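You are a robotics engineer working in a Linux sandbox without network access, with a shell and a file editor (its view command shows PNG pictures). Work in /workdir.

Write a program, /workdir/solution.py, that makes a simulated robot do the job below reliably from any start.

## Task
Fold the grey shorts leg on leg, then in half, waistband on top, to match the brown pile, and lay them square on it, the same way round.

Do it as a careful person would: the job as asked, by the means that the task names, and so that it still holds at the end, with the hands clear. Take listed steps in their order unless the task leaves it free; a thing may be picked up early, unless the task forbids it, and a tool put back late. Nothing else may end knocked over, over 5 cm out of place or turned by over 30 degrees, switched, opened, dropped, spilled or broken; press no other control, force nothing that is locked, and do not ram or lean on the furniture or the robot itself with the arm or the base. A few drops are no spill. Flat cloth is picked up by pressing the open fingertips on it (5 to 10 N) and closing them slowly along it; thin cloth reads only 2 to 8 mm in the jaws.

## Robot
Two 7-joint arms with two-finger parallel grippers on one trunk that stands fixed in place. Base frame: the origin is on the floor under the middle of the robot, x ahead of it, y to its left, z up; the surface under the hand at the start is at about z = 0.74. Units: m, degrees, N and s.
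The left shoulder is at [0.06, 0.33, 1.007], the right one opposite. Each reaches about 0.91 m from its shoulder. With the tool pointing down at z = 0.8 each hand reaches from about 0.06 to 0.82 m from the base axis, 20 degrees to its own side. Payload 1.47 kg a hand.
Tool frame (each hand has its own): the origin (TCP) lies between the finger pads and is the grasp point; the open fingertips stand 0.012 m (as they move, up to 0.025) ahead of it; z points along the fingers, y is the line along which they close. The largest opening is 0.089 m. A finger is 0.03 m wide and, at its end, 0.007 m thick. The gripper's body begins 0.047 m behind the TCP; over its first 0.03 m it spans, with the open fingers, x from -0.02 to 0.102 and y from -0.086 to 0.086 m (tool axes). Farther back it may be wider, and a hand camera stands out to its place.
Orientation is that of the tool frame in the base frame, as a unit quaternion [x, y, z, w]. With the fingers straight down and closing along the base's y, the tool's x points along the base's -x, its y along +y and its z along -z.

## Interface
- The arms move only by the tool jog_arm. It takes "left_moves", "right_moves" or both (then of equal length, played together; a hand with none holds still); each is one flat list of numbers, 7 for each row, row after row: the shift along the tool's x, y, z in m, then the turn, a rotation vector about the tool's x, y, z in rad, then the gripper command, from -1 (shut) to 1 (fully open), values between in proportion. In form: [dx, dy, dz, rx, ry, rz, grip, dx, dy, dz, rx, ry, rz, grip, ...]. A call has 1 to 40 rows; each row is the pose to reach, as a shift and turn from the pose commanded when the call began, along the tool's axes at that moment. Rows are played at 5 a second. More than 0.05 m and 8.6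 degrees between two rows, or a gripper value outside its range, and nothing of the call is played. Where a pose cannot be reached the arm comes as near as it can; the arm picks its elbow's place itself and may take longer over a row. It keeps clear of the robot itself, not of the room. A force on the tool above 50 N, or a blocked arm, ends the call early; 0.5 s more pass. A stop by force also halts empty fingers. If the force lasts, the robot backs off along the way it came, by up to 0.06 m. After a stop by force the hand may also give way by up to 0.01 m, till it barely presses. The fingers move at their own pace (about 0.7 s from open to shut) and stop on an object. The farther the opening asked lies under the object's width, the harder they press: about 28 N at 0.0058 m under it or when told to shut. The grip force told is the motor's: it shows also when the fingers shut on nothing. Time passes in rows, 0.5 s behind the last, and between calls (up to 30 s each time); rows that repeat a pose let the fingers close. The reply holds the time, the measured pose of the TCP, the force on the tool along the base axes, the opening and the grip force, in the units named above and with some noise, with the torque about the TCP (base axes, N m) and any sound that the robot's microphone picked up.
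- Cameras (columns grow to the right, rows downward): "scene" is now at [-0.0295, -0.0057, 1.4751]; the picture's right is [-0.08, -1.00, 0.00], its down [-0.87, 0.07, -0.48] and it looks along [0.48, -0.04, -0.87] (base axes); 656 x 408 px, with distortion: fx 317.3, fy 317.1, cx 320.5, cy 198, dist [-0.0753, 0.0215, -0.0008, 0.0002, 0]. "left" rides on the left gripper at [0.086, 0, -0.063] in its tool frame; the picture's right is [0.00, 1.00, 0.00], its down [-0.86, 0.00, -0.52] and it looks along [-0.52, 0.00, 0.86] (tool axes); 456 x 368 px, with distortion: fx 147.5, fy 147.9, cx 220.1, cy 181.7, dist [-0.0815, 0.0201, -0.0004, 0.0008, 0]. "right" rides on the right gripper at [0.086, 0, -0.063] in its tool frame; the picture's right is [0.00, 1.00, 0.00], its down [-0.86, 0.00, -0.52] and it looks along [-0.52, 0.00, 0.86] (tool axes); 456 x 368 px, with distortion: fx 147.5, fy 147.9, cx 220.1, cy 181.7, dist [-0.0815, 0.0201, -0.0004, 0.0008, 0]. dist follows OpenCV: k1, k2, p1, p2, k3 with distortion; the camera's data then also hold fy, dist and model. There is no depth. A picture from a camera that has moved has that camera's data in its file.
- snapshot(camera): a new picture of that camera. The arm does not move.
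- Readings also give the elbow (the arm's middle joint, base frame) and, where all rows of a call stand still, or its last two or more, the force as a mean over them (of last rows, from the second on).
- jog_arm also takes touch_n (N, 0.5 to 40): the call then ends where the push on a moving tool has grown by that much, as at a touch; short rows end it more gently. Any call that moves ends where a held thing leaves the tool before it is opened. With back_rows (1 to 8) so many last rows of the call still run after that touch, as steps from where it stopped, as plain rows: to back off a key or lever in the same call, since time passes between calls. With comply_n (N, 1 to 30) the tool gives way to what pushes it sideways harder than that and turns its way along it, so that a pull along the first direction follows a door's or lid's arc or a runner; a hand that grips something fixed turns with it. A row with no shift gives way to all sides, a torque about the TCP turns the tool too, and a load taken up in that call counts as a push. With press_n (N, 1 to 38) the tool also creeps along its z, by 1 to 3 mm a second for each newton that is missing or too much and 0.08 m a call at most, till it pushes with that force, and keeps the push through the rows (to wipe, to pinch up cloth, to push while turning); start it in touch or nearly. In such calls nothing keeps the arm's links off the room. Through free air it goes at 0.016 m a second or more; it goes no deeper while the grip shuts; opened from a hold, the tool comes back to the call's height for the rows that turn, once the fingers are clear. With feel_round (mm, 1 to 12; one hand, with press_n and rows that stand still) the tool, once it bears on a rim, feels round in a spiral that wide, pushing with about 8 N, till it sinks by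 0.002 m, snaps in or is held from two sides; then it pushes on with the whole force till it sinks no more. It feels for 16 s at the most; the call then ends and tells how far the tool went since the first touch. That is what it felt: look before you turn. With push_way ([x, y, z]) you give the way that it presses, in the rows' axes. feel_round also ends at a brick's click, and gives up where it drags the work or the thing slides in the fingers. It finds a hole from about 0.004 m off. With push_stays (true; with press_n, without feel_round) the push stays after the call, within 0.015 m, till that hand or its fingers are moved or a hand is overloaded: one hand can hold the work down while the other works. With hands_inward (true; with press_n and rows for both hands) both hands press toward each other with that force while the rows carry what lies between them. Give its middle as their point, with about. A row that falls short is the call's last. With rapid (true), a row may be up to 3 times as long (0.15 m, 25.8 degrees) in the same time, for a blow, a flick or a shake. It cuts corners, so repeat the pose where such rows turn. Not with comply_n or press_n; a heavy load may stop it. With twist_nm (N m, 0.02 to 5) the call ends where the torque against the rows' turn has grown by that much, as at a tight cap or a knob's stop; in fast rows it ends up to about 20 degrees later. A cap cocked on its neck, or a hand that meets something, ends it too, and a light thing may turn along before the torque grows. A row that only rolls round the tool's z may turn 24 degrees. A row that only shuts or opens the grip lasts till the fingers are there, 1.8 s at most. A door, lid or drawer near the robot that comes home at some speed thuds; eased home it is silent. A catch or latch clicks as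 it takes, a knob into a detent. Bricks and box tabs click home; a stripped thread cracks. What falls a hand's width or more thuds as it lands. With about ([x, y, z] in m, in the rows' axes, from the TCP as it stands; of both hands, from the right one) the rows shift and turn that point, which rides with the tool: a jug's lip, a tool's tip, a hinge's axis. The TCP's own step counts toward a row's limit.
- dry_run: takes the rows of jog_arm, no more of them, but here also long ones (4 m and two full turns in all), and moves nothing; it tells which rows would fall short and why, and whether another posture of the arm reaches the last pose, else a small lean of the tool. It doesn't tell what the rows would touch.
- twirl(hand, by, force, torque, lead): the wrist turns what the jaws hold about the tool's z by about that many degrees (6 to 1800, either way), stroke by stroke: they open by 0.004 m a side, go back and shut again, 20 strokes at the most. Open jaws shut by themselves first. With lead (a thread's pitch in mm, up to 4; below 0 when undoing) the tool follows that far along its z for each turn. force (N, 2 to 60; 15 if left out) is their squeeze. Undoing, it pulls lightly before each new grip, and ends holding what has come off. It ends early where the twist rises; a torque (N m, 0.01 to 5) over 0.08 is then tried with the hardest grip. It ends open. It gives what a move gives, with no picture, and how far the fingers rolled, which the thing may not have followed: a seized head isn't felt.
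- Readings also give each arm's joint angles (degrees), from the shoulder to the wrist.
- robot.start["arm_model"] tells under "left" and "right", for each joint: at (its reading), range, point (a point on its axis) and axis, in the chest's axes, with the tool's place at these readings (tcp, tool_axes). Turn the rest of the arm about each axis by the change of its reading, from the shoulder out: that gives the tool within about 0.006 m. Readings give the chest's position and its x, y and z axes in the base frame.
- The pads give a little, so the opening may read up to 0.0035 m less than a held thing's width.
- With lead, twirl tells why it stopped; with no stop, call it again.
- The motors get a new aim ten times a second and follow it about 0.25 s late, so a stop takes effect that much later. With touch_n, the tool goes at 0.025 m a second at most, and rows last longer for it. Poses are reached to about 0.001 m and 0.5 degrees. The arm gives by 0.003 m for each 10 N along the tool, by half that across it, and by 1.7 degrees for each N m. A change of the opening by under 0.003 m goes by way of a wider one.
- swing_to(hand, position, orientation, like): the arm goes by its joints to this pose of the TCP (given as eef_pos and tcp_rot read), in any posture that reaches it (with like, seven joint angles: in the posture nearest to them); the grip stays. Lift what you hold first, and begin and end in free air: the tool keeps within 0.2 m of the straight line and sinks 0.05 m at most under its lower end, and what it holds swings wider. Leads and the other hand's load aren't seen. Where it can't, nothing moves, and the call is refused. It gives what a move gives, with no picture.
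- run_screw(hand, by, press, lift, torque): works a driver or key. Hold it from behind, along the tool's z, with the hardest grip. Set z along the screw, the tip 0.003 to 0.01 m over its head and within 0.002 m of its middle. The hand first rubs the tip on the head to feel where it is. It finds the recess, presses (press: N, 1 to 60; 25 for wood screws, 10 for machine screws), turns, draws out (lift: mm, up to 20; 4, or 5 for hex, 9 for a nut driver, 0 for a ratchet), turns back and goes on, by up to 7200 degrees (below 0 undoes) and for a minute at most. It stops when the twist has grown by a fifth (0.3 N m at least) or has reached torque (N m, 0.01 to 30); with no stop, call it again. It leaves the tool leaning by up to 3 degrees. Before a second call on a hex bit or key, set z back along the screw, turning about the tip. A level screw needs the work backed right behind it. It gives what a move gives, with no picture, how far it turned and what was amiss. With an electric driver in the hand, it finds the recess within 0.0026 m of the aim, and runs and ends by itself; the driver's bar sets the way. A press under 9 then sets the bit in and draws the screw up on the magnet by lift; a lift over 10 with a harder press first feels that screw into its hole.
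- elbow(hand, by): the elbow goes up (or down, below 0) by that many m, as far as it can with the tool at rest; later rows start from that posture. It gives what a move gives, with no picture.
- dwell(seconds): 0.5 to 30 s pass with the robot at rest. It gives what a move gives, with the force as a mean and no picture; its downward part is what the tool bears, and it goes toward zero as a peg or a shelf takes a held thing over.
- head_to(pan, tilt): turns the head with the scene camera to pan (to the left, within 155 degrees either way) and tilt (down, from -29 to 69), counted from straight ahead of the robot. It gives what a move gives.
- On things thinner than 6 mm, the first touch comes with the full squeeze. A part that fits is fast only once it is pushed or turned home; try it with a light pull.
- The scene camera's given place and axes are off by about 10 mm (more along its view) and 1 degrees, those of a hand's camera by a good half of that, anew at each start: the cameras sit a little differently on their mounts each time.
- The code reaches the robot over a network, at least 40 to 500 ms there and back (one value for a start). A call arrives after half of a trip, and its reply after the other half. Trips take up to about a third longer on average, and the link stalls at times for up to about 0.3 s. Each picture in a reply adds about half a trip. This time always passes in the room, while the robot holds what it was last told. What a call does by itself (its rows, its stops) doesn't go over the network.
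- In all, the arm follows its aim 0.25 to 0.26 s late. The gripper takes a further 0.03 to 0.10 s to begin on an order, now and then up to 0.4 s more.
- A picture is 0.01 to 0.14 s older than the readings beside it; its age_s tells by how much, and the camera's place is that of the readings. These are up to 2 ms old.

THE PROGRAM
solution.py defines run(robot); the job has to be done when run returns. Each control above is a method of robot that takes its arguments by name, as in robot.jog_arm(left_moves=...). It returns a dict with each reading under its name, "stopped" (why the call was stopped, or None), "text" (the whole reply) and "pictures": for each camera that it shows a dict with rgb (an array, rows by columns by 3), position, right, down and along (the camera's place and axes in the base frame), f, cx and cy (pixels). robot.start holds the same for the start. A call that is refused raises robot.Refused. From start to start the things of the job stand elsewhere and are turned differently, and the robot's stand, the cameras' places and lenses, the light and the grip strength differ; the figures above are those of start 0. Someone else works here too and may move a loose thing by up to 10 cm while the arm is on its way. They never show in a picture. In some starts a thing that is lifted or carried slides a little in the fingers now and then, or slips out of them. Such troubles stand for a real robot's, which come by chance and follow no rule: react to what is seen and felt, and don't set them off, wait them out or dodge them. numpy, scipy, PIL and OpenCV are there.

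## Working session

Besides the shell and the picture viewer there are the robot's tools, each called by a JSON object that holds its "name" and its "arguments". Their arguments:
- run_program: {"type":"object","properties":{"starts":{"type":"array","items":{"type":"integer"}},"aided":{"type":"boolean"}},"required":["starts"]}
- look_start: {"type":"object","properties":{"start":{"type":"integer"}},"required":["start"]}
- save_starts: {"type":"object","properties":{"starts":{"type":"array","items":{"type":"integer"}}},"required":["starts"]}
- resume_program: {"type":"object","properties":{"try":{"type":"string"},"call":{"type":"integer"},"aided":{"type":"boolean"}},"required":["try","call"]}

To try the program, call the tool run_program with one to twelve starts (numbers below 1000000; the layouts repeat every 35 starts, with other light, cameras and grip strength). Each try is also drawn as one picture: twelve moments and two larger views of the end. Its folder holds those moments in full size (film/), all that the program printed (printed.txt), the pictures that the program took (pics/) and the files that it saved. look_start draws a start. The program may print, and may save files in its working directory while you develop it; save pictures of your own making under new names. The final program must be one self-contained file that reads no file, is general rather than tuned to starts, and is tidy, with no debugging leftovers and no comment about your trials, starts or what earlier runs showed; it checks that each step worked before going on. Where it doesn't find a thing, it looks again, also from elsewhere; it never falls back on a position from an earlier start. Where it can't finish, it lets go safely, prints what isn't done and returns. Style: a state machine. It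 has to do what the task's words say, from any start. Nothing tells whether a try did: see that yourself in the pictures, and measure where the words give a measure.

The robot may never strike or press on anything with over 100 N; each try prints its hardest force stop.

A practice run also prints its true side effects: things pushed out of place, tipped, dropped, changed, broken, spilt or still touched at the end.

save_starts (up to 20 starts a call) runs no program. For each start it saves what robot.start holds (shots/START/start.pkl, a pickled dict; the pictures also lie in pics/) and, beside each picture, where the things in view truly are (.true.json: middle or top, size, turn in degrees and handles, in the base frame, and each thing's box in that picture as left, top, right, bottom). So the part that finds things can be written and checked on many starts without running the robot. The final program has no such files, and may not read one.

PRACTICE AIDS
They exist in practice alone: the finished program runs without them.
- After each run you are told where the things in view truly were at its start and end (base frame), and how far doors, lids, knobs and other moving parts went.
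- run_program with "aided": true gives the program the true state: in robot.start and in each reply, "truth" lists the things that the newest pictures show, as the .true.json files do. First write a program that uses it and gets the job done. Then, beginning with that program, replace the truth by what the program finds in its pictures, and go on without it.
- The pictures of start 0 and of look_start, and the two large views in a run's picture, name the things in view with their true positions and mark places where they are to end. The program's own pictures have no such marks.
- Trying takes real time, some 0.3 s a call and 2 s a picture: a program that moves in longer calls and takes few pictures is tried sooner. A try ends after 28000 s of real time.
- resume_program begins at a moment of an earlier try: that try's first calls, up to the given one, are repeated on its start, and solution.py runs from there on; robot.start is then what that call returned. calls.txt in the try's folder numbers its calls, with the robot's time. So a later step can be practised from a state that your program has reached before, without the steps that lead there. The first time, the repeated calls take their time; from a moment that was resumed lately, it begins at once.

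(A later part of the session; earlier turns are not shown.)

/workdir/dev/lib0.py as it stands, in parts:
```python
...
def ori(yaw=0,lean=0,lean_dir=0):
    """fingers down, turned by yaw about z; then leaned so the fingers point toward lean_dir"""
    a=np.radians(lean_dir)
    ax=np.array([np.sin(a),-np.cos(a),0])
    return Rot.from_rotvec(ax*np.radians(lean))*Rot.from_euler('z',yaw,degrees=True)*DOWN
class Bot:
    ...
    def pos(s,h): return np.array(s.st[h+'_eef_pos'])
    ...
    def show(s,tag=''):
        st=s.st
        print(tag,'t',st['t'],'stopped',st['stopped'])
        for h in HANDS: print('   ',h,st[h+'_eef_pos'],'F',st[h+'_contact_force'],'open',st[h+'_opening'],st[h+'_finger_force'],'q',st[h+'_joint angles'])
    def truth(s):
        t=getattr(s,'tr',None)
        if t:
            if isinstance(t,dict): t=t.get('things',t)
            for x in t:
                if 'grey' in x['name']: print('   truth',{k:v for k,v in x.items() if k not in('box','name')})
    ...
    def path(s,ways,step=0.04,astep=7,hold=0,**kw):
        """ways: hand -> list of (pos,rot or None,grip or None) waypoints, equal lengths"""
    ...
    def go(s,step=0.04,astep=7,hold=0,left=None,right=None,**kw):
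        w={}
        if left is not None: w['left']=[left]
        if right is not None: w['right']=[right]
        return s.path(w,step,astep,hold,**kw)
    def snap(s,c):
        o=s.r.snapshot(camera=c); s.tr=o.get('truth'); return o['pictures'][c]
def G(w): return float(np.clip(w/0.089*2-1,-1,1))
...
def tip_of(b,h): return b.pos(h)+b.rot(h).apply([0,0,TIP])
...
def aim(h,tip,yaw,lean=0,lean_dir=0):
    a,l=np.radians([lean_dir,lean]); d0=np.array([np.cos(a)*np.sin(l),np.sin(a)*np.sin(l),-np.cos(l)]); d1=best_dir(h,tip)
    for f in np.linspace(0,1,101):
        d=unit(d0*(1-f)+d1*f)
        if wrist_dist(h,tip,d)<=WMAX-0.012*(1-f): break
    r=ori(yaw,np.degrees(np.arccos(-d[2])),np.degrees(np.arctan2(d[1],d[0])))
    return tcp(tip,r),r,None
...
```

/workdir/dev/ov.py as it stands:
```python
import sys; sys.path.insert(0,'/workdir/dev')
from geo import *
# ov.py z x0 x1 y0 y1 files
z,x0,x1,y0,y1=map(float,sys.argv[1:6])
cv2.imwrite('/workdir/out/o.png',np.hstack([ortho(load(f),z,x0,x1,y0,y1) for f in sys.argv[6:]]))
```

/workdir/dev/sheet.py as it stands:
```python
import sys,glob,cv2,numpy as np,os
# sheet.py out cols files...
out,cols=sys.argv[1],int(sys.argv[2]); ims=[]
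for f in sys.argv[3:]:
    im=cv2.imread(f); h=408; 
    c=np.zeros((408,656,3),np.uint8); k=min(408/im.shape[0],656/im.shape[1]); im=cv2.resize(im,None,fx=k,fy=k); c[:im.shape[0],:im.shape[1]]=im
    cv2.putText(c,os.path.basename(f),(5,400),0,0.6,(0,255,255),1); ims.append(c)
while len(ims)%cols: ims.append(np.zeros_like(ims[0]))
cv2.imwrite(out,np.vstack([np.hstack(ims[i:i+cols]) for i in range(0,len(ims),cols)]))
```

```bash
cd /workdir; cat > dev/pr.sh <<'E'
#!/bin/bash
sed -e "s/'corners'.*'top_z'/top/" -e 's/STOP stopped in row \([0-9]*\) (\([a-z]*\) hand): the force on the tool changed.*/touch row \1 \2/' $1/printed.txt | cut -c1-${2:-230}
E
chmod +x dev/pr.sh; dev/pr.sh runs/007_start4 | head -42; python3 dev/sheet.py out/s.png 3 $(ls runs/007_start4/pics/*.png | grep -v 000_ | tail -n +3); cat runs/007_start4/calls.txt | tr '\n' ';' | sed 's/jog_arm/j/g;s/snapshot/S/g'
```

```text
touch row 4 right
pinch right t 15.1 stopped None
    left [0.4017, 0.6202, 1.0514] F [-0.2, 0.4, 0.8] open 0.0887 0.1 q [33.5, -17.3, -64.9, 109.5, -16.3, 78.2, -23.4]
    right [0.2695, 0.2842, 0.7712] F [0.8, -0.7, 8.1] open 0.0035 27.6 q [73.6, 48.0, -3.4, 79.5, 3.3, 52.3, 65.1]
tilt t 16.9 stopped None
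    left [0.4017, 0.6203, 1.0512] F [-0.3, 0.5, -0.6] open 0.0887 0.1 q [33.5, -17.3, -64.9, 109.6, -16.3, 78.2, -23.4]
    right [0.2693, 0.2631, 0.7928] F [0.0, 0.1, -1.4] open 0.0035 28.0 q [33.8, 40.5, 39.8, 119.0, 25.0, -7.0, 28.8]
over waist t 21.3 stopped None
    left [0.7086, 0.2131, 0.8701] F [-0.4, 0.3, -0.3] open 0.0497 0.0 q [36.0, 51.2, -43.2, 69.0, 33.9, 72.3, -2.4]
    right [0.2693, 0.2634, 0.7917] F [0.3, -0.4, 0.0] open 0.0035 27.8 q [33.8, 40.7, 39.8, 118.9, 24.9, -7.0, 28.9]
touch row 4 left
pinch left t 33.0 stopped None
    left [0.7113, 0.192, 0.7684] F [-2.1, 2.0, 6.9] open 0.0085 5.5 q [36.6, 60.0, -39.9, 70.6, 38.2, 62.3, -2.1]
    right [0.2693, 0.2634, 0.7917] F [1.2, 0.0, -0.5] open 0.0035 27.9 q [33.8, 40.7, 39.8, 118.9, 24.9, -7.1, 28.9]
down t 39.6 stopped None
    left [0.717, -0.1008, 0.7835] F [-1.2, 0.1, 0.2] open 0.0076 2.7 q [46.9, 70.9, -31.4, 48.0, 37.6, 48.5, 3.0]
    right [0.3071, -0.264, 0.7864] F [0.1, -0.1, -0.4] open 0.0035 27.6 q [-9.0, -10.1, 1.8, 165.7, 52.1, 45.7, -55.3]
   truth {'centre': [0.51, -0.114, 0.747], top: 0.784, 'own_corners': [[0.289, -0.254, 0.772], [0.291, -0.311, 0.744], [0.752, -0.153, 0.745], [0.737, -0.107, 0.766]], 'lies_open': 0.5, 'neck': [0.739, 0.036, 0.755]}
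   truth {'centre': [0.51, -0.115, 0.746], top: 0.776, 'own_corners': [[0.281, -0.246, 0.759], [0.291, -0.311, 0.744], [0.752, -0.153, 0.745], [0.744, -0.118, 0.771]], 'lies_open': 0.5, 'neck': [0.738, 0.036, 0.755]}
230.05377864837646
touch row 4 left
touch t 53.2 stopped stopped in row 4 (left hand): the force on the tool changed by as much as was asked; the commanded pose now lies on the row's line, as far along as the tool got
    left [0.482, 0.0086, 0.7731] F [-0.9, 0.2, 1.9] open 0.06 0.5 q [63.8, 30.9, -27.8, 114.0, 21.8, 39.8, -63.9]
    right [0.4973, -0.2227, 0.7703] F [-0.1, -0.1, 0.5] open 0.0607 0.1 q [-27.1, 21.9, 39.7, 131.9, -25.4, 33.5, 117.9]
press t 55.1 stopped None
    left [0.4815, 0.007, 0.7708] F [-0.2, -0.2, 3.5] open 0.06 0.7 q [63.8, 31.6, -27.7, 113.3, 21.8, 40.3, -63.2]
    right [0.4984, -0.2224, 0.7658] F [-1.5, -1.0, 7.3] open 0.061 1.5 q [-26.2, 22.7, 38.7, 131.6, -26.2, 33.1, 118.9]
pinch2 t 64.1 stopped None
    left [0.4829, 0.0074, 0.7729] F [1.3, -0.7, 6.3] open 0.0058 17.8 q [62.9, 31.3, -27.2, 113.2, 22.2, 40.6, -63.6]
    right [0.499, -0.222, 0.7687] F [0.1, 1.2, 5.2] open 0.0063 4.7 q [-26.5, 22.2, 39.0, 131.9, -25.3, 32.9, 117.7]
half up t 67.3 stopped None
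    left [0.4807, 0.0087, 0.9184] F [-0.1, -1.3, -0.4] open 0.004 11.2 q [65.6, 16.4, -31.2, 106.9, 9.8, 59.9, -55.6]
    right [0.4953, -0.2196, 0.9196] F [-0.9, 1.2, -1.4] open 0.0063 3.9 q [-33.1, -1.1, 47.2, 126.0, 0.9, 54.8, 99.5]
   truth {'centre': [0.505, -0.114, 0.804], top: 0.917, 'own_corners': [[0.383, -0.229, 0.745], [0.389, -0.296, 0.743], [0.652, -0.163, 0.743], [0.649, -0.143, 0.766]], 'lies_open': 0.28, 'neck': [0.646, 0.03, 0.749]}
up t 69.3 stopped None
    left [0.4823, 0.0088, 1.0918] F [0.3, -1.4, -1.5] open 0.004 11.2 q [66.1, 12.8, -33.8, 82.9, 6.9, 86.4, -53.5]
    right [0.4987, -0.2207, 1.0905] F [1.1, 1.7, -1.0] open 0.0061 4.6 q [-32.4, -7.0, 43.5, 102.1, 4.3, 83.1, 96.7]
   truth {'centre': [0.495, -0.113, 0.959], top: 1.09, 'own_corners': [[0.426, -0.188, 0.879], [0.469, -0.282, 0.86], [0.516, -0.165, 0.816], [0.554, -0.134, 0.828]], 'lies_open': 0.11, 'neck': [0.55, 0.016, 0.842]}
378.54103922843933
aim [ 0.63342339 -0.37745765  1.07      ] [ 0.63297684 -0.37795748  1.06949737]
over t 74.9 stopped None
    left [0.6188, -0.3629, 1.077] F [1.0, -1.0, -1.7] open 0.0032 10.4 q [59.2, 62.1, -17.7, 43.6, 15.2, 5.9, -47.4]
1 1.5 s j;2 3.1 s j;3 6.0 s j;4 8.6 s j;5 8.7 s S;6 9.9 s j;7 11.7 s j;8 15.1 s j;9 16.9 s j;10 21.3 s j;11 23.2 s j;12 25.0 s j;13 33.0 s j;14 39.6 s j;15 39.7 s S;16 41.4 s j;17 43.1 s j;18 46.5 s j;19 46.6 s S;20 46.8 s S;21 47.0 s S;22 49.8 s j;23 51.1 s j;24 53.2 s j;25 55.1 s j;26 64.1 s j;27 64.2 s S;28 64.3 s S;29 67.3 s j;30 67.5 s S;31 69.3 s j;32 69.5 s S;33 74.9 s j;34 75.0 s S;35 78.1 s j;36 78.2 s S;37 82.8 s j;38 82.9 s S;39 84.8 s j;40 86.5 s j;41 89.9 s j;42 90.0 s S;43 90.1 s S;
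```

View /workdir/out/s.png

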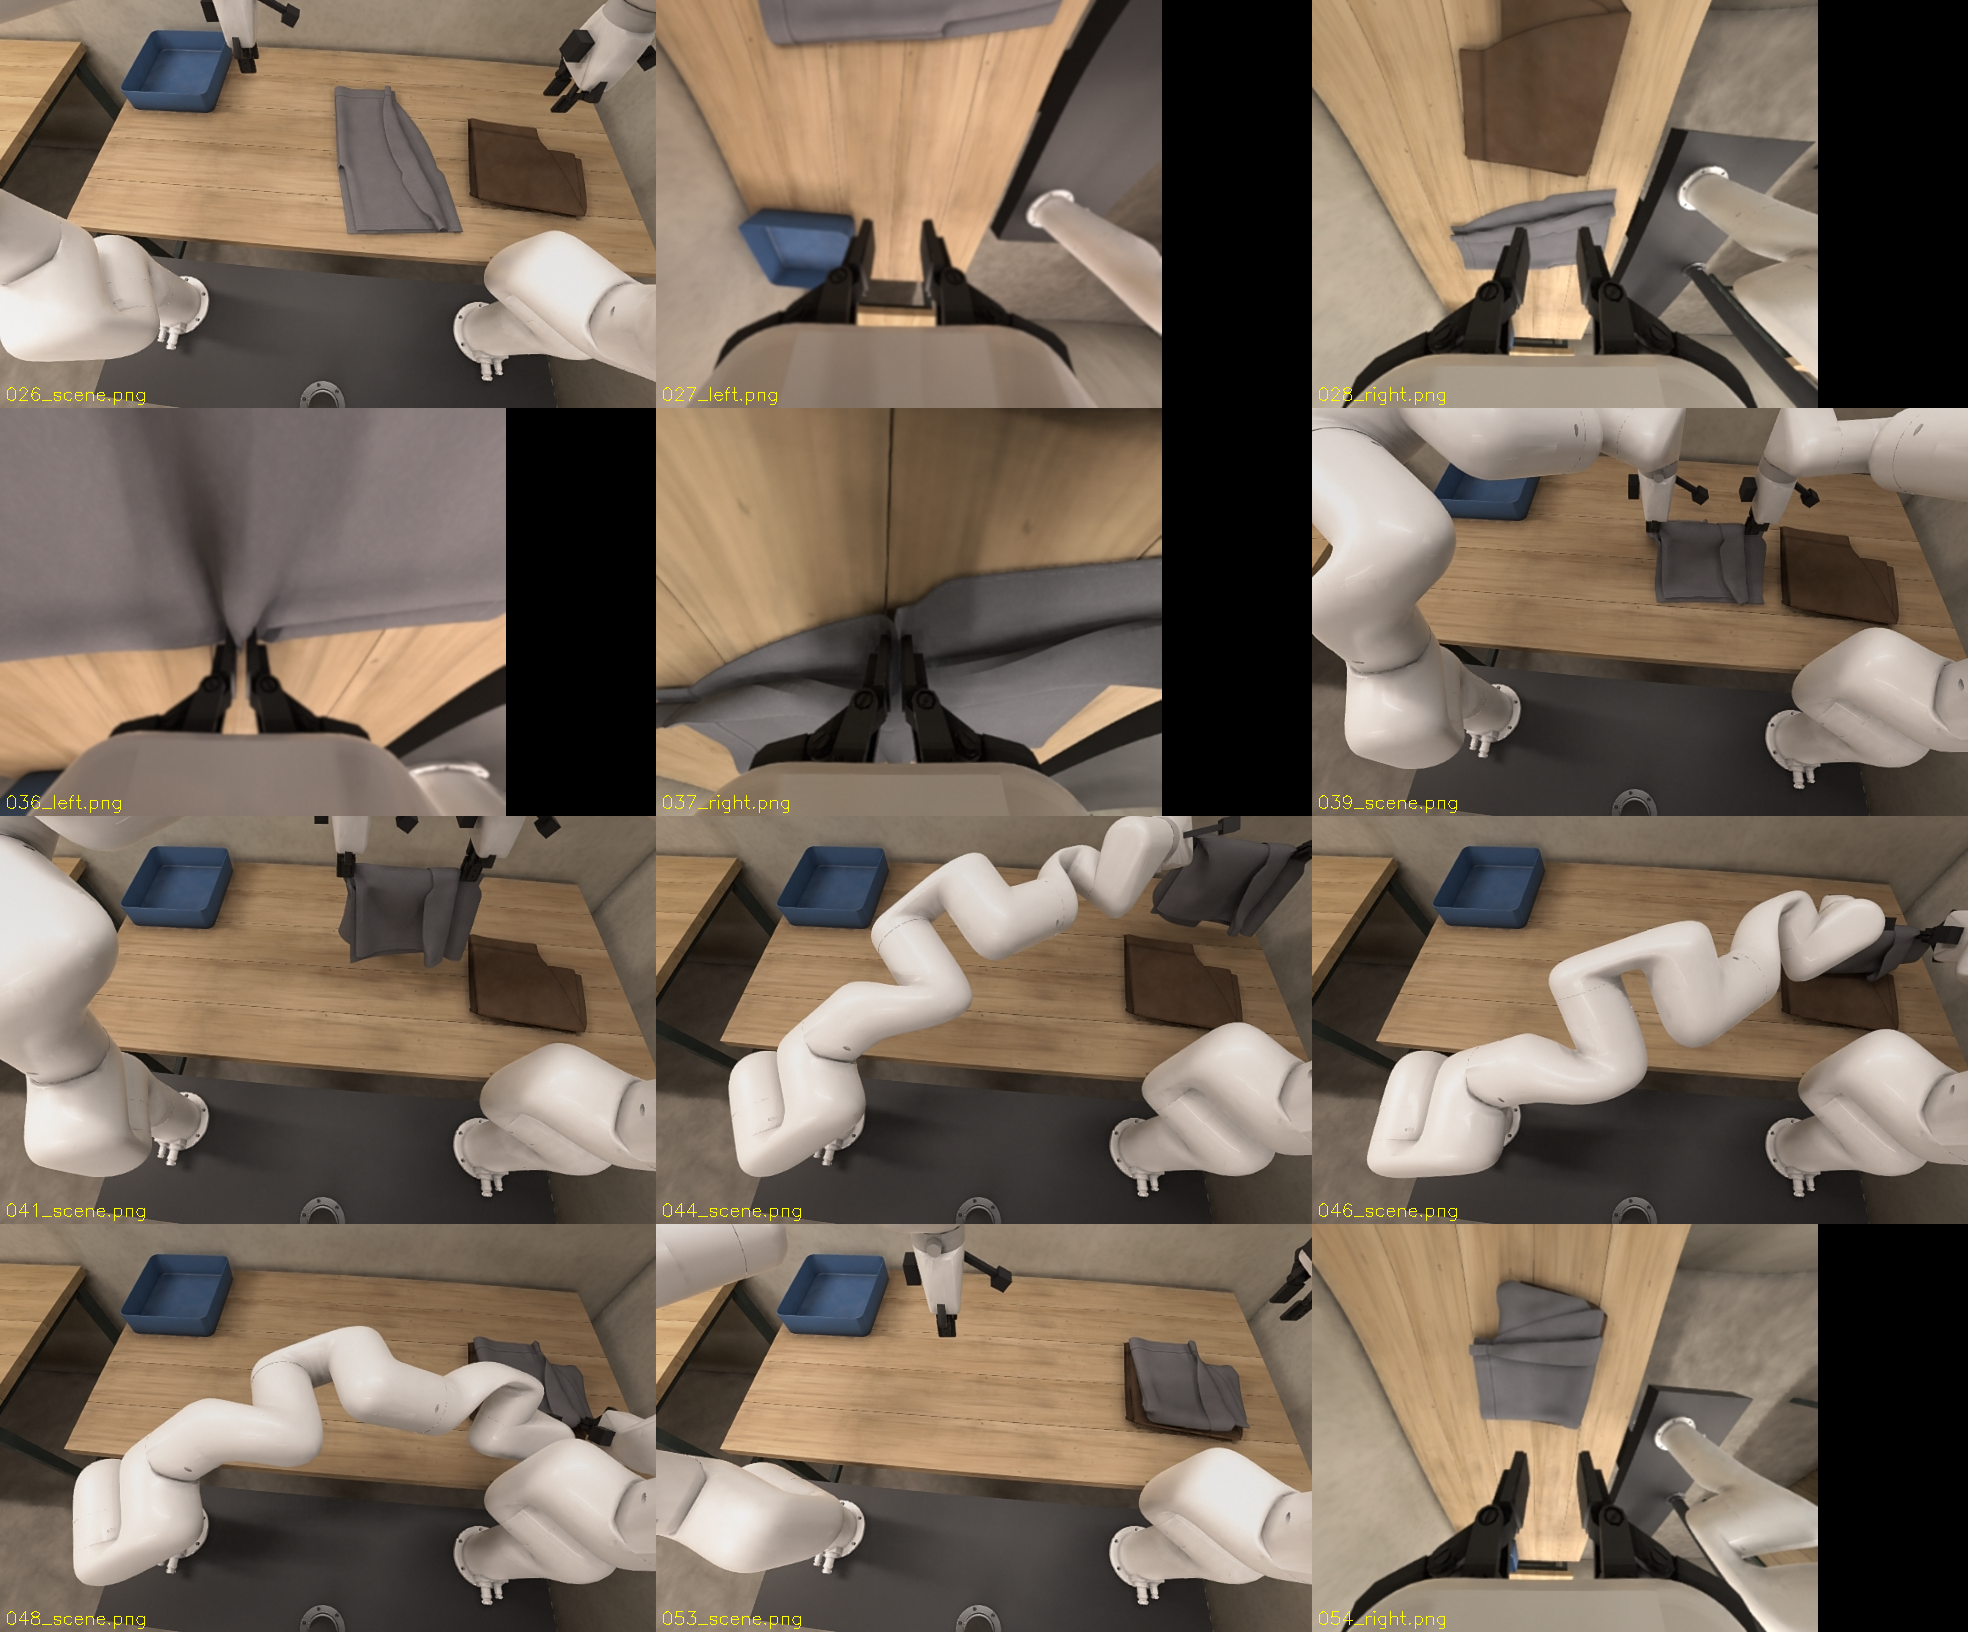

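```bash
cd /workdir; cat > dev/e4.py <<'E'
def run(robot):
    b=Bot(robot); t0=time.time(); b.grip={'left':-1,'right':-1}
    a=np.radians(4); c=np.array([0.503,0.02]); u=np.array([np.cos(a),np.sin(a)]); v=np.array([-u[1],u[0]])
    b.snap('left'); b.snap('right'); b.snap('scene')
    b.go(left=(None,None,G(0.03)),right=(None,None,G(0.03)),hold=1)
    b.go(left=(b.pos('left')+[0,0,0.005],None,G(0.07)),right=(b.pos('right')+[0,0,0.02],None,G(0.07)),hold=2)
    b.show('open'); b.snap('left'); b.snap('right'); b.snap('scene'); b.truth()
    lt=tip_of(b,'left'); rt=tip_of(b,'right')
    b.go(right=aim('right',np.r_[rt[:2],0.762],-176),step=0.02)
    b.go(left=aim('left',np.r_[lt[:2]-v*0.06,0.772],164),right=aim('right',np.r_[rt[:2]-v*0.06,0.762],-176),step=0.015)
    b.show('swept'); b.snap('left'); b.snap('right'); b.snap('scene'); b.truth()
    b.go(left=(b.pos('left')+[-0.03,0.03,0.1],None,None),right=(b.pos('right')+[0,0,0.1],None,None),step=0.025)
    b.go(left=([0.5,0.2,1.05],ori(94),None),right=([0.45,-0.40,1.05],ori(-266),None))
    b.snap('scene'); b.truth(); print(time.time()-t0)
E
cat dev/lib0.py dev/e4.py > solution.py
```

```text
(no output)
```

{"name": "resume_program", "arguments": {"try": "runs/007_start4", "call": 14, "aided": true}}

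```text
start 4: the program ran to its end; ended at 52 s after 16 calls; force stops 0; side effects: none; picture: runs/008_start4/film.png
truly, at the start (base frame, m): grey work shorts middle [0.503, 0.02, 0.743], its own corners (two of the hem, then the upper outer ends) [[0.244, 0.32, 0.746], [0.288, -0.313, 0.746], [0.758, -0.161, 0.747], [0.73, 0.231, 0.751]], the middle of its top edge [0.744, 0.037, 0.742], 100% lying open; folded brown shorts middle [0.496, -0.514, 0.764], turned -95.0 degrees; folded brown shorts middle [0.502, -0.508, 0.748], turned -98.0 degrees
truly, at the end (base frame, m): grey work shorts middle [0.511, -0.117, 0.746], its own corners (two of the hem, then the upper outer ends) [[0.289, -0.276, 0.764], [0.291, -0.312, 0.743], [0.752, -0.153, 0.745], [0.746, -0.129, 0.769]], the middle of its top edge [0.738, 0.036, 0.755], 50% lying open; folded brown shorts middle [0.496, -0.514, 0.764], turned -95.0 degrees; folded brown shorts middle [0.502, -0.508, 0.748], turned -98.0 degrees
open t 42.7 stopped None
    left [0.7161, -0.1005, 0.7878] F [-0.1, 0.3, 0.5] open 0.0696 0.0 q [47.2, 70.1, -31.5, 48.8, 37.5, 48.6, 2.9]
    right [0.3059, -0.2644, 0.8062] F [-0.5, 0.4, 0.5] open 0.0698 0.1 q [-10.0, -15.6, 1.6, 166.3, 48.1, 49.3, -50.9]
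   truth {'centre': [0.51, -0.115, 0.747], 'corners': [[0.263, -0.029, 0.742], [0.291, -0.311, 0.744], [0.752, -0.153, 0.745], [0.738, 0.036, 0.755]], 'top_z': 0.776, 'own_corners': [[0.281, -0.246, 0.759], [0.291, -0.311, 0.744], [0.752, -0.153, 0.745], [0.742, -0.112, 0.772]], 'lies_open': 0.5, 'neck': [0.738, 0.036, 0.755]}
swept t 46.7 stopped None
    left [0.7176, -0.1577, 0.7908] F [-0.3, -0.3, 0.0] open 0.0696 0.0 q [49.4, 73.7, -30.0, 45.4, 38.9, 38.5, 6.0]
    right [0.3089, -0.312, 0.784] F [0.2, 0.2, -0.4] open 0.0698 0.0 q [-16.3, -21.6, 26.3, 172.4, 20.3, 28.7, -13.7]
   truth {'centre': [0.511, -0.117, 0.746], 'corners': [[0.263, -0.029, 0.742], [0.291, -0.312, 0.743], [0.752, -0.153, 0.745], [0.738, 0.036, 0.755]], 'top_z': 0.774, 'own_corners': [[0.294, -0.283, 0.764], [0.291, -0.312, 0.743], [0.752, -0.153, 0.745], [0.746, -0.132, 0.77]], 'lies_open': 0.5, 'neck': [0.738, 0.036, 0.755]}
   truth {'centre': [0.511, -0.117, 0.746], 'corners': [[0.263, -0.029, 0.742], [0.291, -0.312, 0.743], [0.752, -0.153, 0.745], [0.738, 0.036, 0.755]], 'top_z': 0.775, 'own_corners': [[0.289, -0.276, 0.764], [0.291, -0.312, 0.743], [0.752, -0.153, 0.745], [0.746, -0.129, 0.769]], 'lies_open': 0.5, 'neck': [0.738, 0.036, 0.755]}
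53.181382179260254
```

```bash
cd /workdir; python3 dev/sheet.py out/s.png 3 $(ls runs/008_start4/pics/*.png | tail -n 10 | head -9); ls runs/008_start4/pics/*.png
```

```text
runs/008_start4/pics/022_left.png
runs/008_start4/pics/023_right.png
runs/008_start4/pics/024_scene.png
runs/008_start4/pics/027_left.png
runs/008_start4/pics/028_right.png
runs/008_start4/pics/029_scene.png
runs/008_start4/pics/032_left.png
runs/008_start4/pics/033_right.png
runs/008_start4/pics/034_scene.png
runs/008_start4/pics/038_scene.png
```

View /workdir/out/s.png

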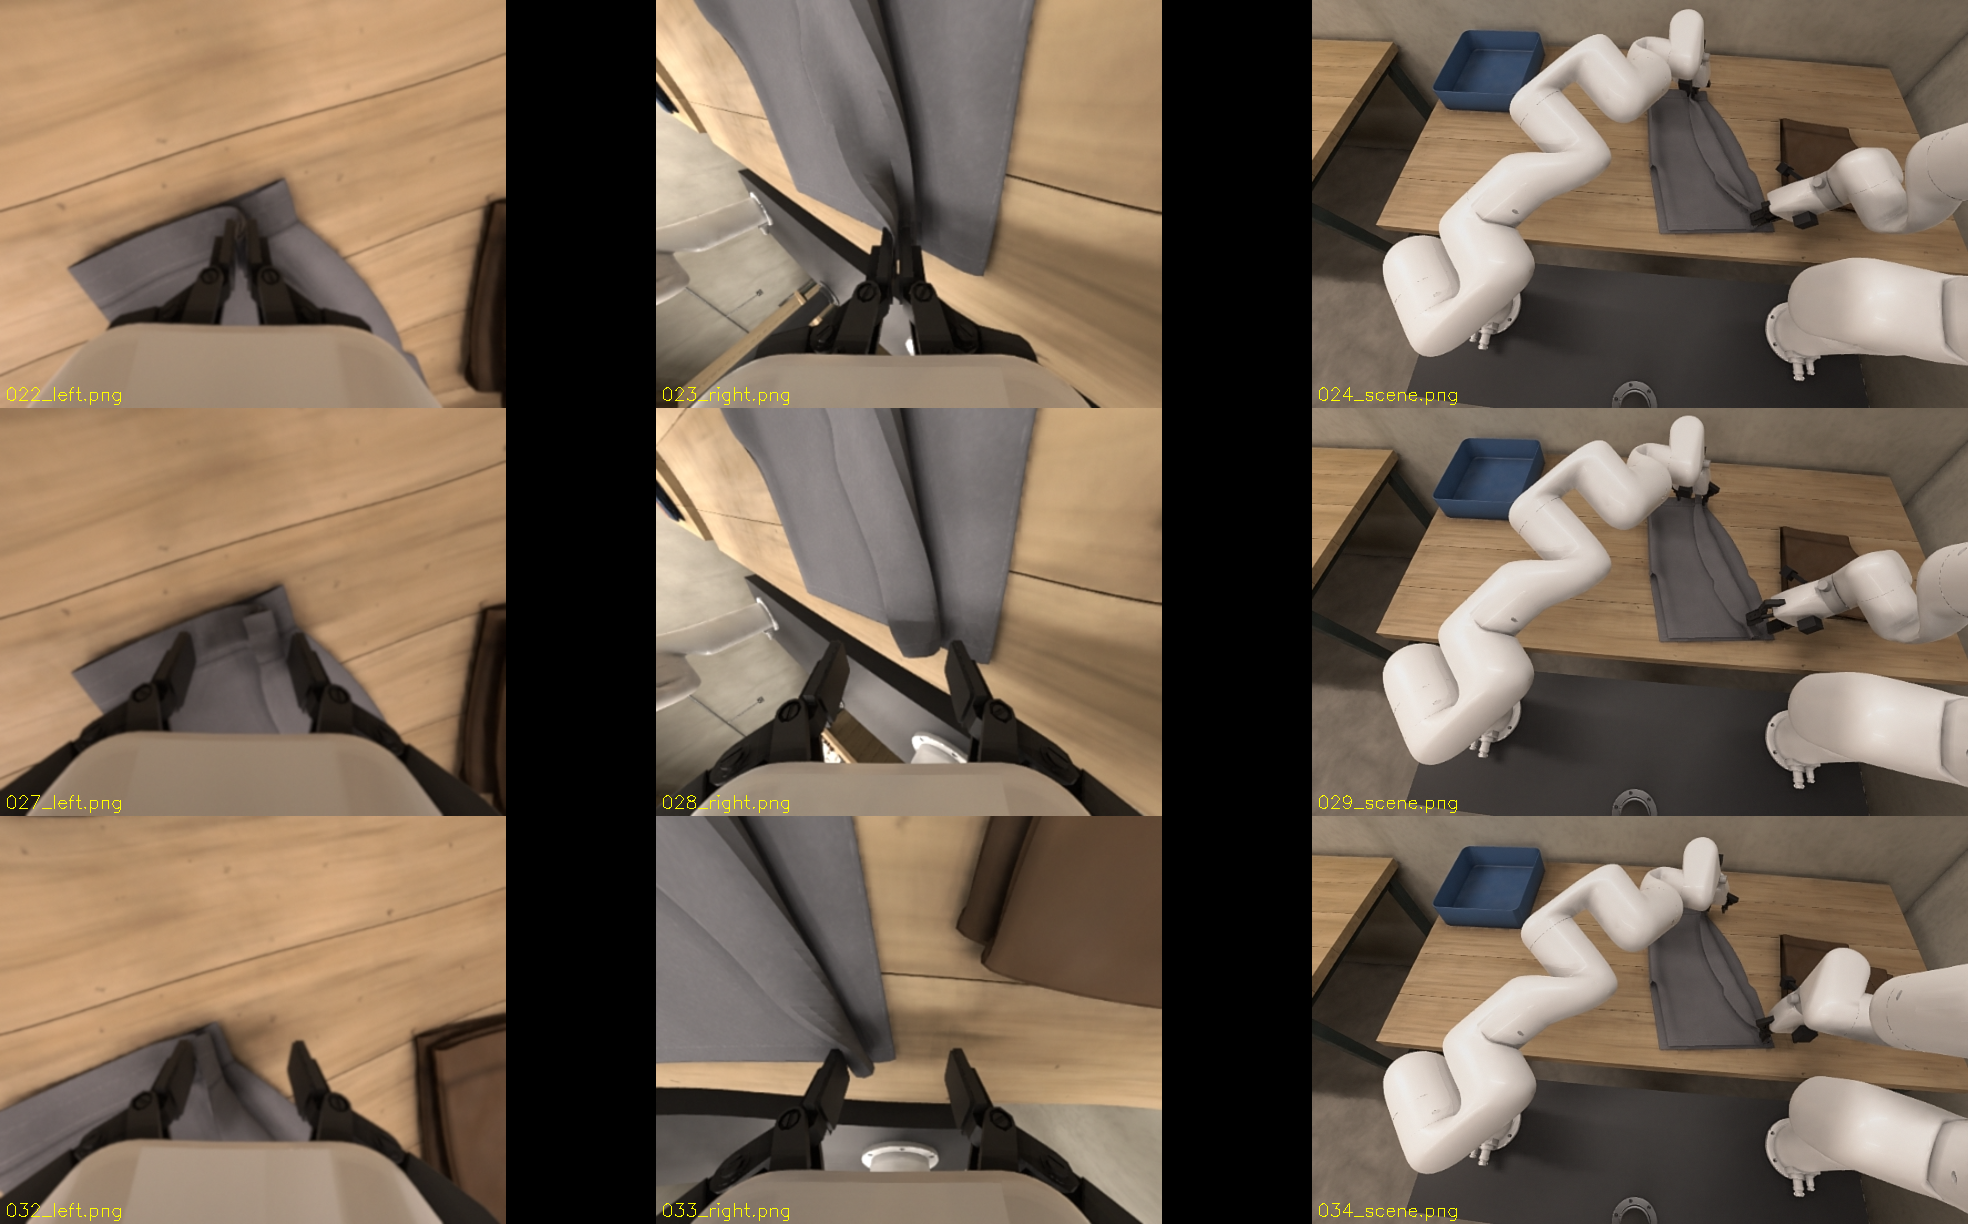

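```bash
cd /workdir; cat > dev/e5.py <<'E'
def run(robot):
    b=Bot(robot); t0=time.time(); b.grip={'left':-1,'right':-1}
    a=np.radians(4); c=np.array([0.503,0.025]); u=np.array([np.cos(a),np.sin(a)]); v=np.array([-u[1],u[0]])
    P=lambda s,t,z=None: (c+u*s+v*t) if z is None else np.r_[c+u*s+v*t,z]
    b.go(left=(None,None,G(0.035)),right=(None,None,G(0.035)),hold=2)
    b.go(left=(b.pos('left')+[-0.02,0.02,0.1],None,None),right=(b.pos('right')+[0,-0.05,0.1],None,None),step=0.025)
    b.go(left=([0.5,0.3,1.05],ori(150),None),right=aim('right',P(0.0,-0.15,0.82),-176)[:2]+(-1,))
    b.snap('scene')
    for s,e in ((0.0,0.273),(-0.13,0.30),(0.12,0.235)):
        b.path({'right':[aim('right',P(s,-e+0.12,0.80),-176),aim('right',P(s,-e+0.11,0.757),-176)]},step=0.04)
        b.go(right=aim('right',P(s,-e+0.03,0.757),-176),step=0.015); b.show('mid'); b.snap('right')
        b.go(right=aim('right',P(s,-e-0.02,0.757),-176),step=0.015)
        b.go(right=aim('right',P(s,-e-0.02,0.83),-176))
        b.snap('right'); b.snap('scene'); b.truth()
    print(time.time()-t0)
E
cat dev/lib0.py dev/e5.py > solution.py
```

```text
(no output)
```

{"name": "resume_program", "arguments": {"try": "runs/007_start4", "call": 14, "aided": true}}

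```text
start 4: the program ran to its end; ended at 67 s after 25 calls; force stops 0; side effects: none; picture: runs/009_start4/film.png
truly, at the start (base frame, m): grey work shorts middle [0.503, 0.02, 0.743], its own corners (two of the hem, then the upper outer ends) [[0.244, 0.32, 0.746], [0.288, -0.313, 0.746], [0.758, -0.161, 0.747], [0.73, 0.231, 0.751]], the middle of its top edge [0.744, 0.037, 0.742], 100% lying open; folded brown shorts middle [0.496, -0.514, 0.764], turned -95.0 degrees; folded brown shorts middle [0.502, -0.508, 0.748], turned -98.0 degrees
truly, at the end (base frame, m): grey work shorts middle [0.512, -0.122, 0.745], its own corners (two of the hem, then the upper outer ends) [[0.302, -0.314, 0.757], [0.291, -0.312, 0.742], [0.752, -0.154, 0.742], [0.749, -0.143, 0.766]], the middle of its top edge [0.738, 0.034, 0.757], 52% lying open; folded brown shorts middle [0.502, -0.508, 0.748], turned -98.0 degrees; folded brown shorts middle [0.496, -0.514, 0.764], turned -95.0 degrees
mid t 49.9 stopped None
    left [0.4999, 0.2998, 1.0487] F [-0.3, 0.0, 0.1] open 0.0344 0.0 q [65.3, -14.1, -54.9, 111.4, -12.1, 77.0, -15.9]
    right [0.5198, -0.2176, 0.7783] F [0.5, 0.2, 0.6] open 0.0 20.4 q [-7.3, 19.9, 20.8, 127.7, -12.2, 34.1, 18.5]
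   truth {'centre': [0.511, -0.118, 0.746], 'corners': [[0.263, -0.029, 0.742], [0.291, -0.311, 0.744], [0.752, -0.153, 0.743], [0.738, 0.036, 0.756]], 'top_z': 0.775, 'own_corners': [[0.284, -0.248, 0.76], [0.291, -0.311, 0.744], [0.752, -0.153, 0.743], [0.748, -0.138, 0.767]], 'lies_open': 0.5, 'neck': [0.738, 0.036, 0.756]}
mid t 56.7 stopped None
    left [0.4999, 0.2999, 1.0486] F [-0.1, -0.1, -0.1] open 0.0344 0.1 q [65.3, -14.1, -54.9, 111.5, -12.1, 77.0, -15.9]
    right [0.3926, -0.2554, 0.7785] F [1.0, -0.3, 0.2] open 0.0 20.0 q [-10.6, -1.2, 23.4, 155.7, 1.1, 25.2, 7.7]
   truth {'centre': [0.512, -0.122, 0.745], 'corners': [[0.263, -0.029, 0.742], [0.291, -0.312, 0.742], [0.752, -0.154, 0.742], [0.738, 0.034, 0.757]], 'top_z': 0.768, 'own_corners': [[0.302, -0.314, 0.757], [0.291, -0.312, 0.742], [0.752, -0.154, 0.742], [0.749, -0.143, 0.766]], 'lies_open': 0.52, 'neck': [0.738, 0.034, 0.757]}
mid t 64.2 stopped None
    left [0.4999, 0.2999, 1.0487] F [0.2, 0.7, -0.8] open 0.0344 0.1 q [65.2, -14.0, -54.9, 111.5, -12.1, 77.0, -15.9]
    right [0.6368, -0.1723, 0.7765] F [0.8, -0.8, -0.7] open 0.0 20.6 q [-2.3, 40.2, 21.0, 95.5, -18.3, 47.6, 22.5]
   truth {'centre': [0.512, -0.122, 0.745], 'corners': [[0.263, -0.029, 0.742], [0.291, -0.312, 0.742], [0.752, -0.154, 0.742], [0.738, 0.034, 0.757]], 'top_z': 0.768, 'own_corners': [[0.302, -0.314, 0.757], [0.291, -0.312, 0.742], [0.752, -0.154, 0.742], [0.749, -0.143, 0.766]], 'lies_open': 0.52, 'neck': [0.738, 0.034, 0.757]}
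94.68106460571289
```

```bash
cd /workdir; python3 dev/sheet.py out/s.png 3 $(ls runs/009_start4/pics/*.png | tail -n 9)
```

```text
(no output)
```

View /workdir/out/s.png

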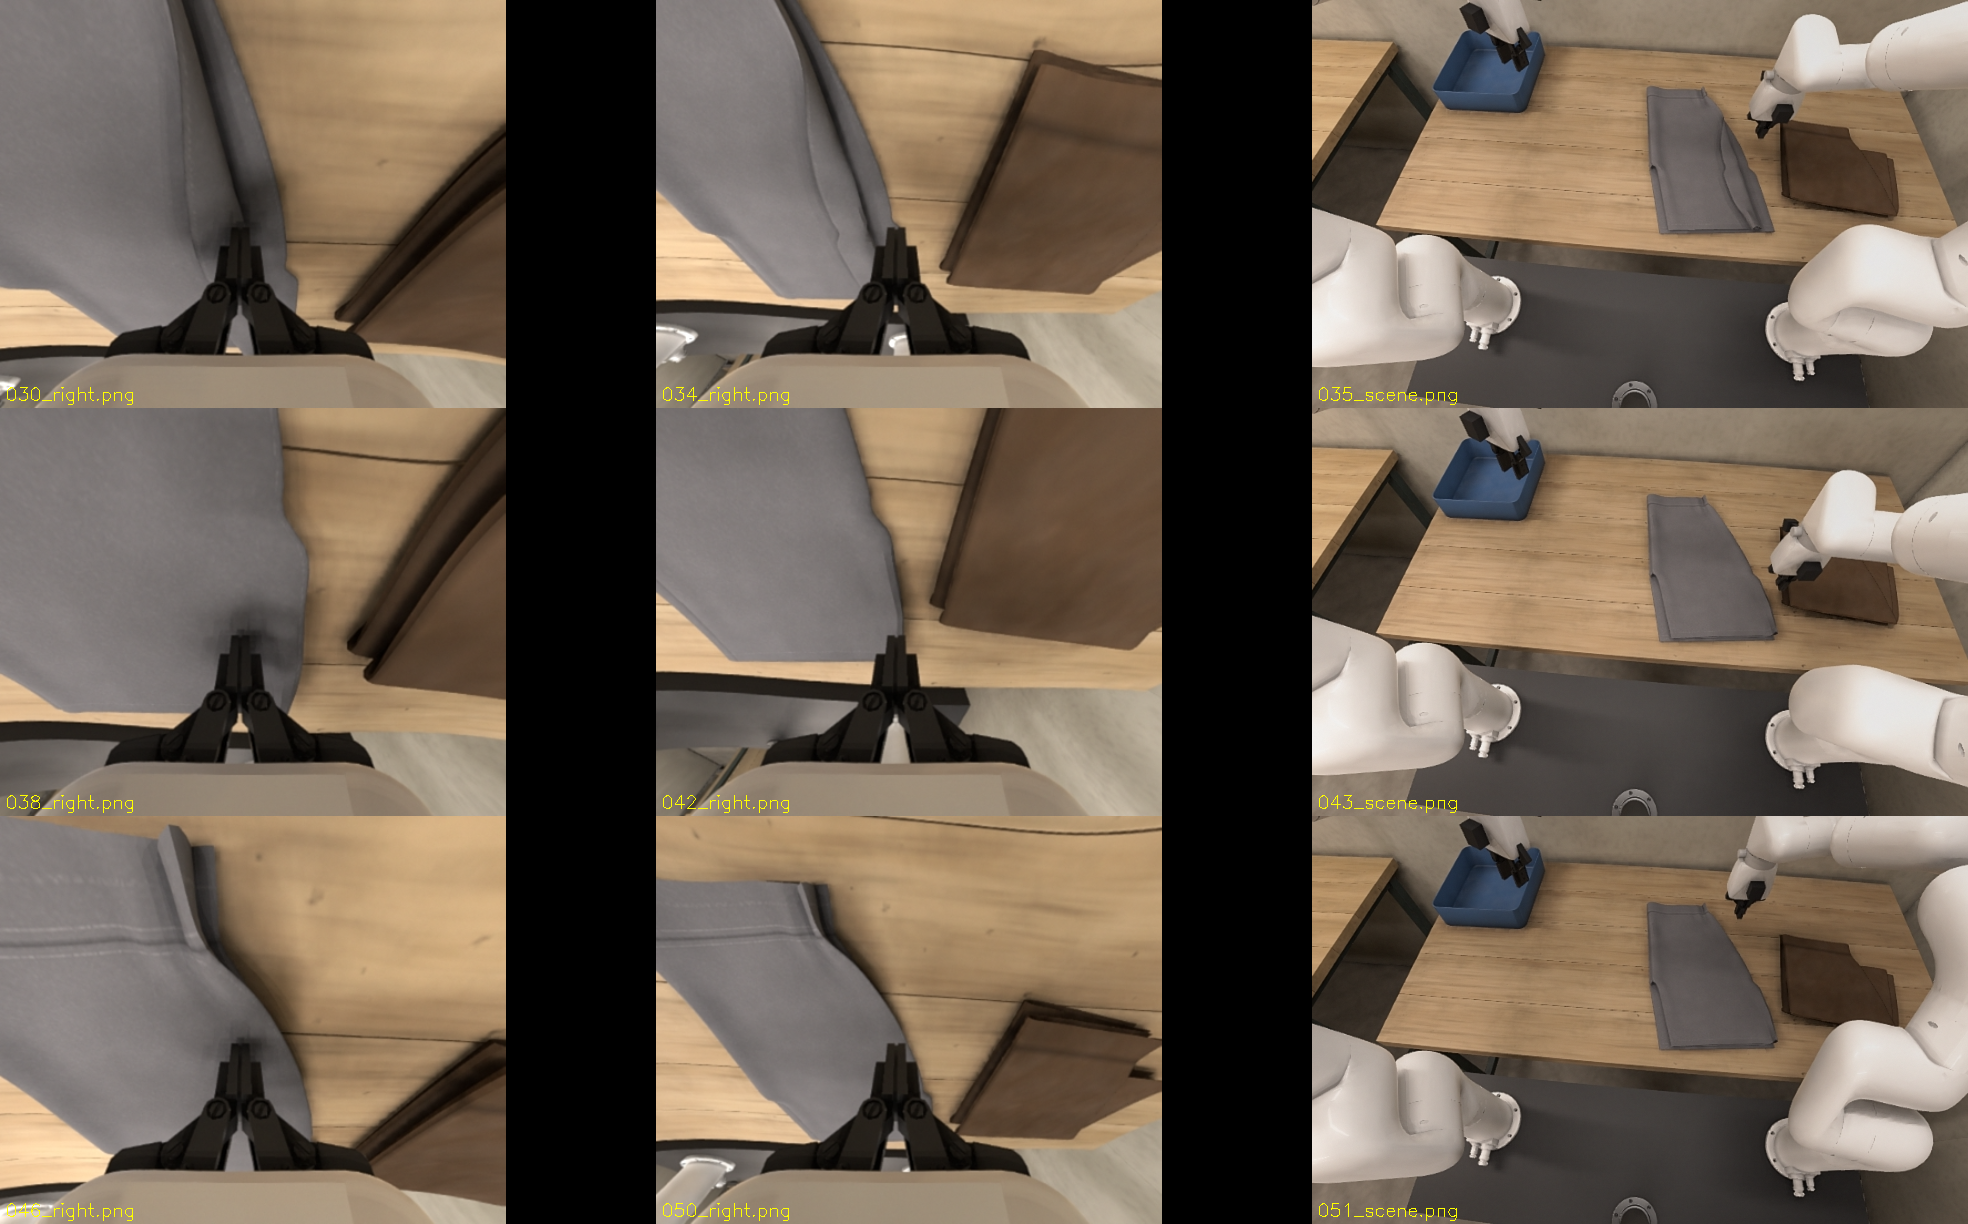

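```bash
cd /workdir; python3 dev/ov.py 0.748 0.2 0.85 -0.45 0.1 runs/009_start4/pics/051_scene.png runs/009_start4/pics/042_right.png runs/007_start4/pics/0{2,1}*_scene.png; python3 -c "
import cv2,numpy as np
a=cv2.imread('out/o.png'); g=np.clip((a.astype(float)-50)*2,0,255).astype(np.uint8); cv2.imwrite('out/o.png',g[:,:1650])"
```

```text
Traceback (most recent call last):
  File "/workdir/dev/ov.py", line 5, in <module>
    cv2.imwrite('/workdir/out/o.png',np.hstack([ortho(load(f),z,x0,x1,y0,y1) for f in sys.argv[6:]]))
                                                      ~~~~^^^
  File "/workdir/dev/geo.py", line 26, in load
    cam=json.load(open(png[:-4]+'.json')); cam['rgb']=cv2.imread(png)[:,:,::-1].copy(); return cam
                  ~~~~^^^^^^^^^^^^^^^^^^
FileNotFoundError: [Errno 2] No such file or directory: 'runs/007_start4/pics/01*_scene.json'
```

View /workdir/out/o.png

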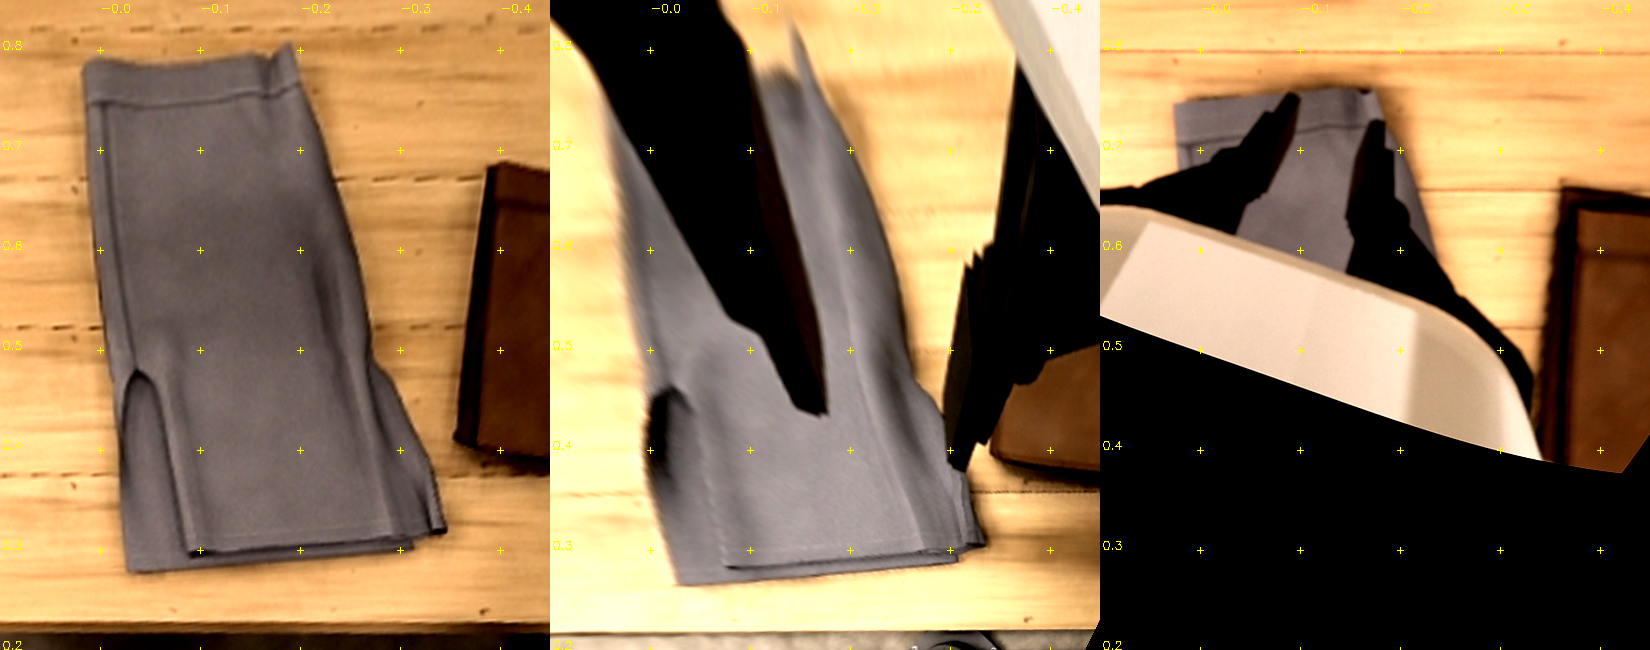

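```bash
cd /workdir; python3 dev/ov.py 0.748 0.2 0.85 -0.45 0.1 runs/009_start4/pics/051_scene.png runs/009_start4/pics/042_right.png && python3 -c "
import cv2,numpy as np
a=cv2.imread('out/o.png'); g=np.clip((a.astype(float)-50)*2,0,255).astype(np.uint8); cv2.imwrite('out/o.png',g)"
```

```text
(no output)
```

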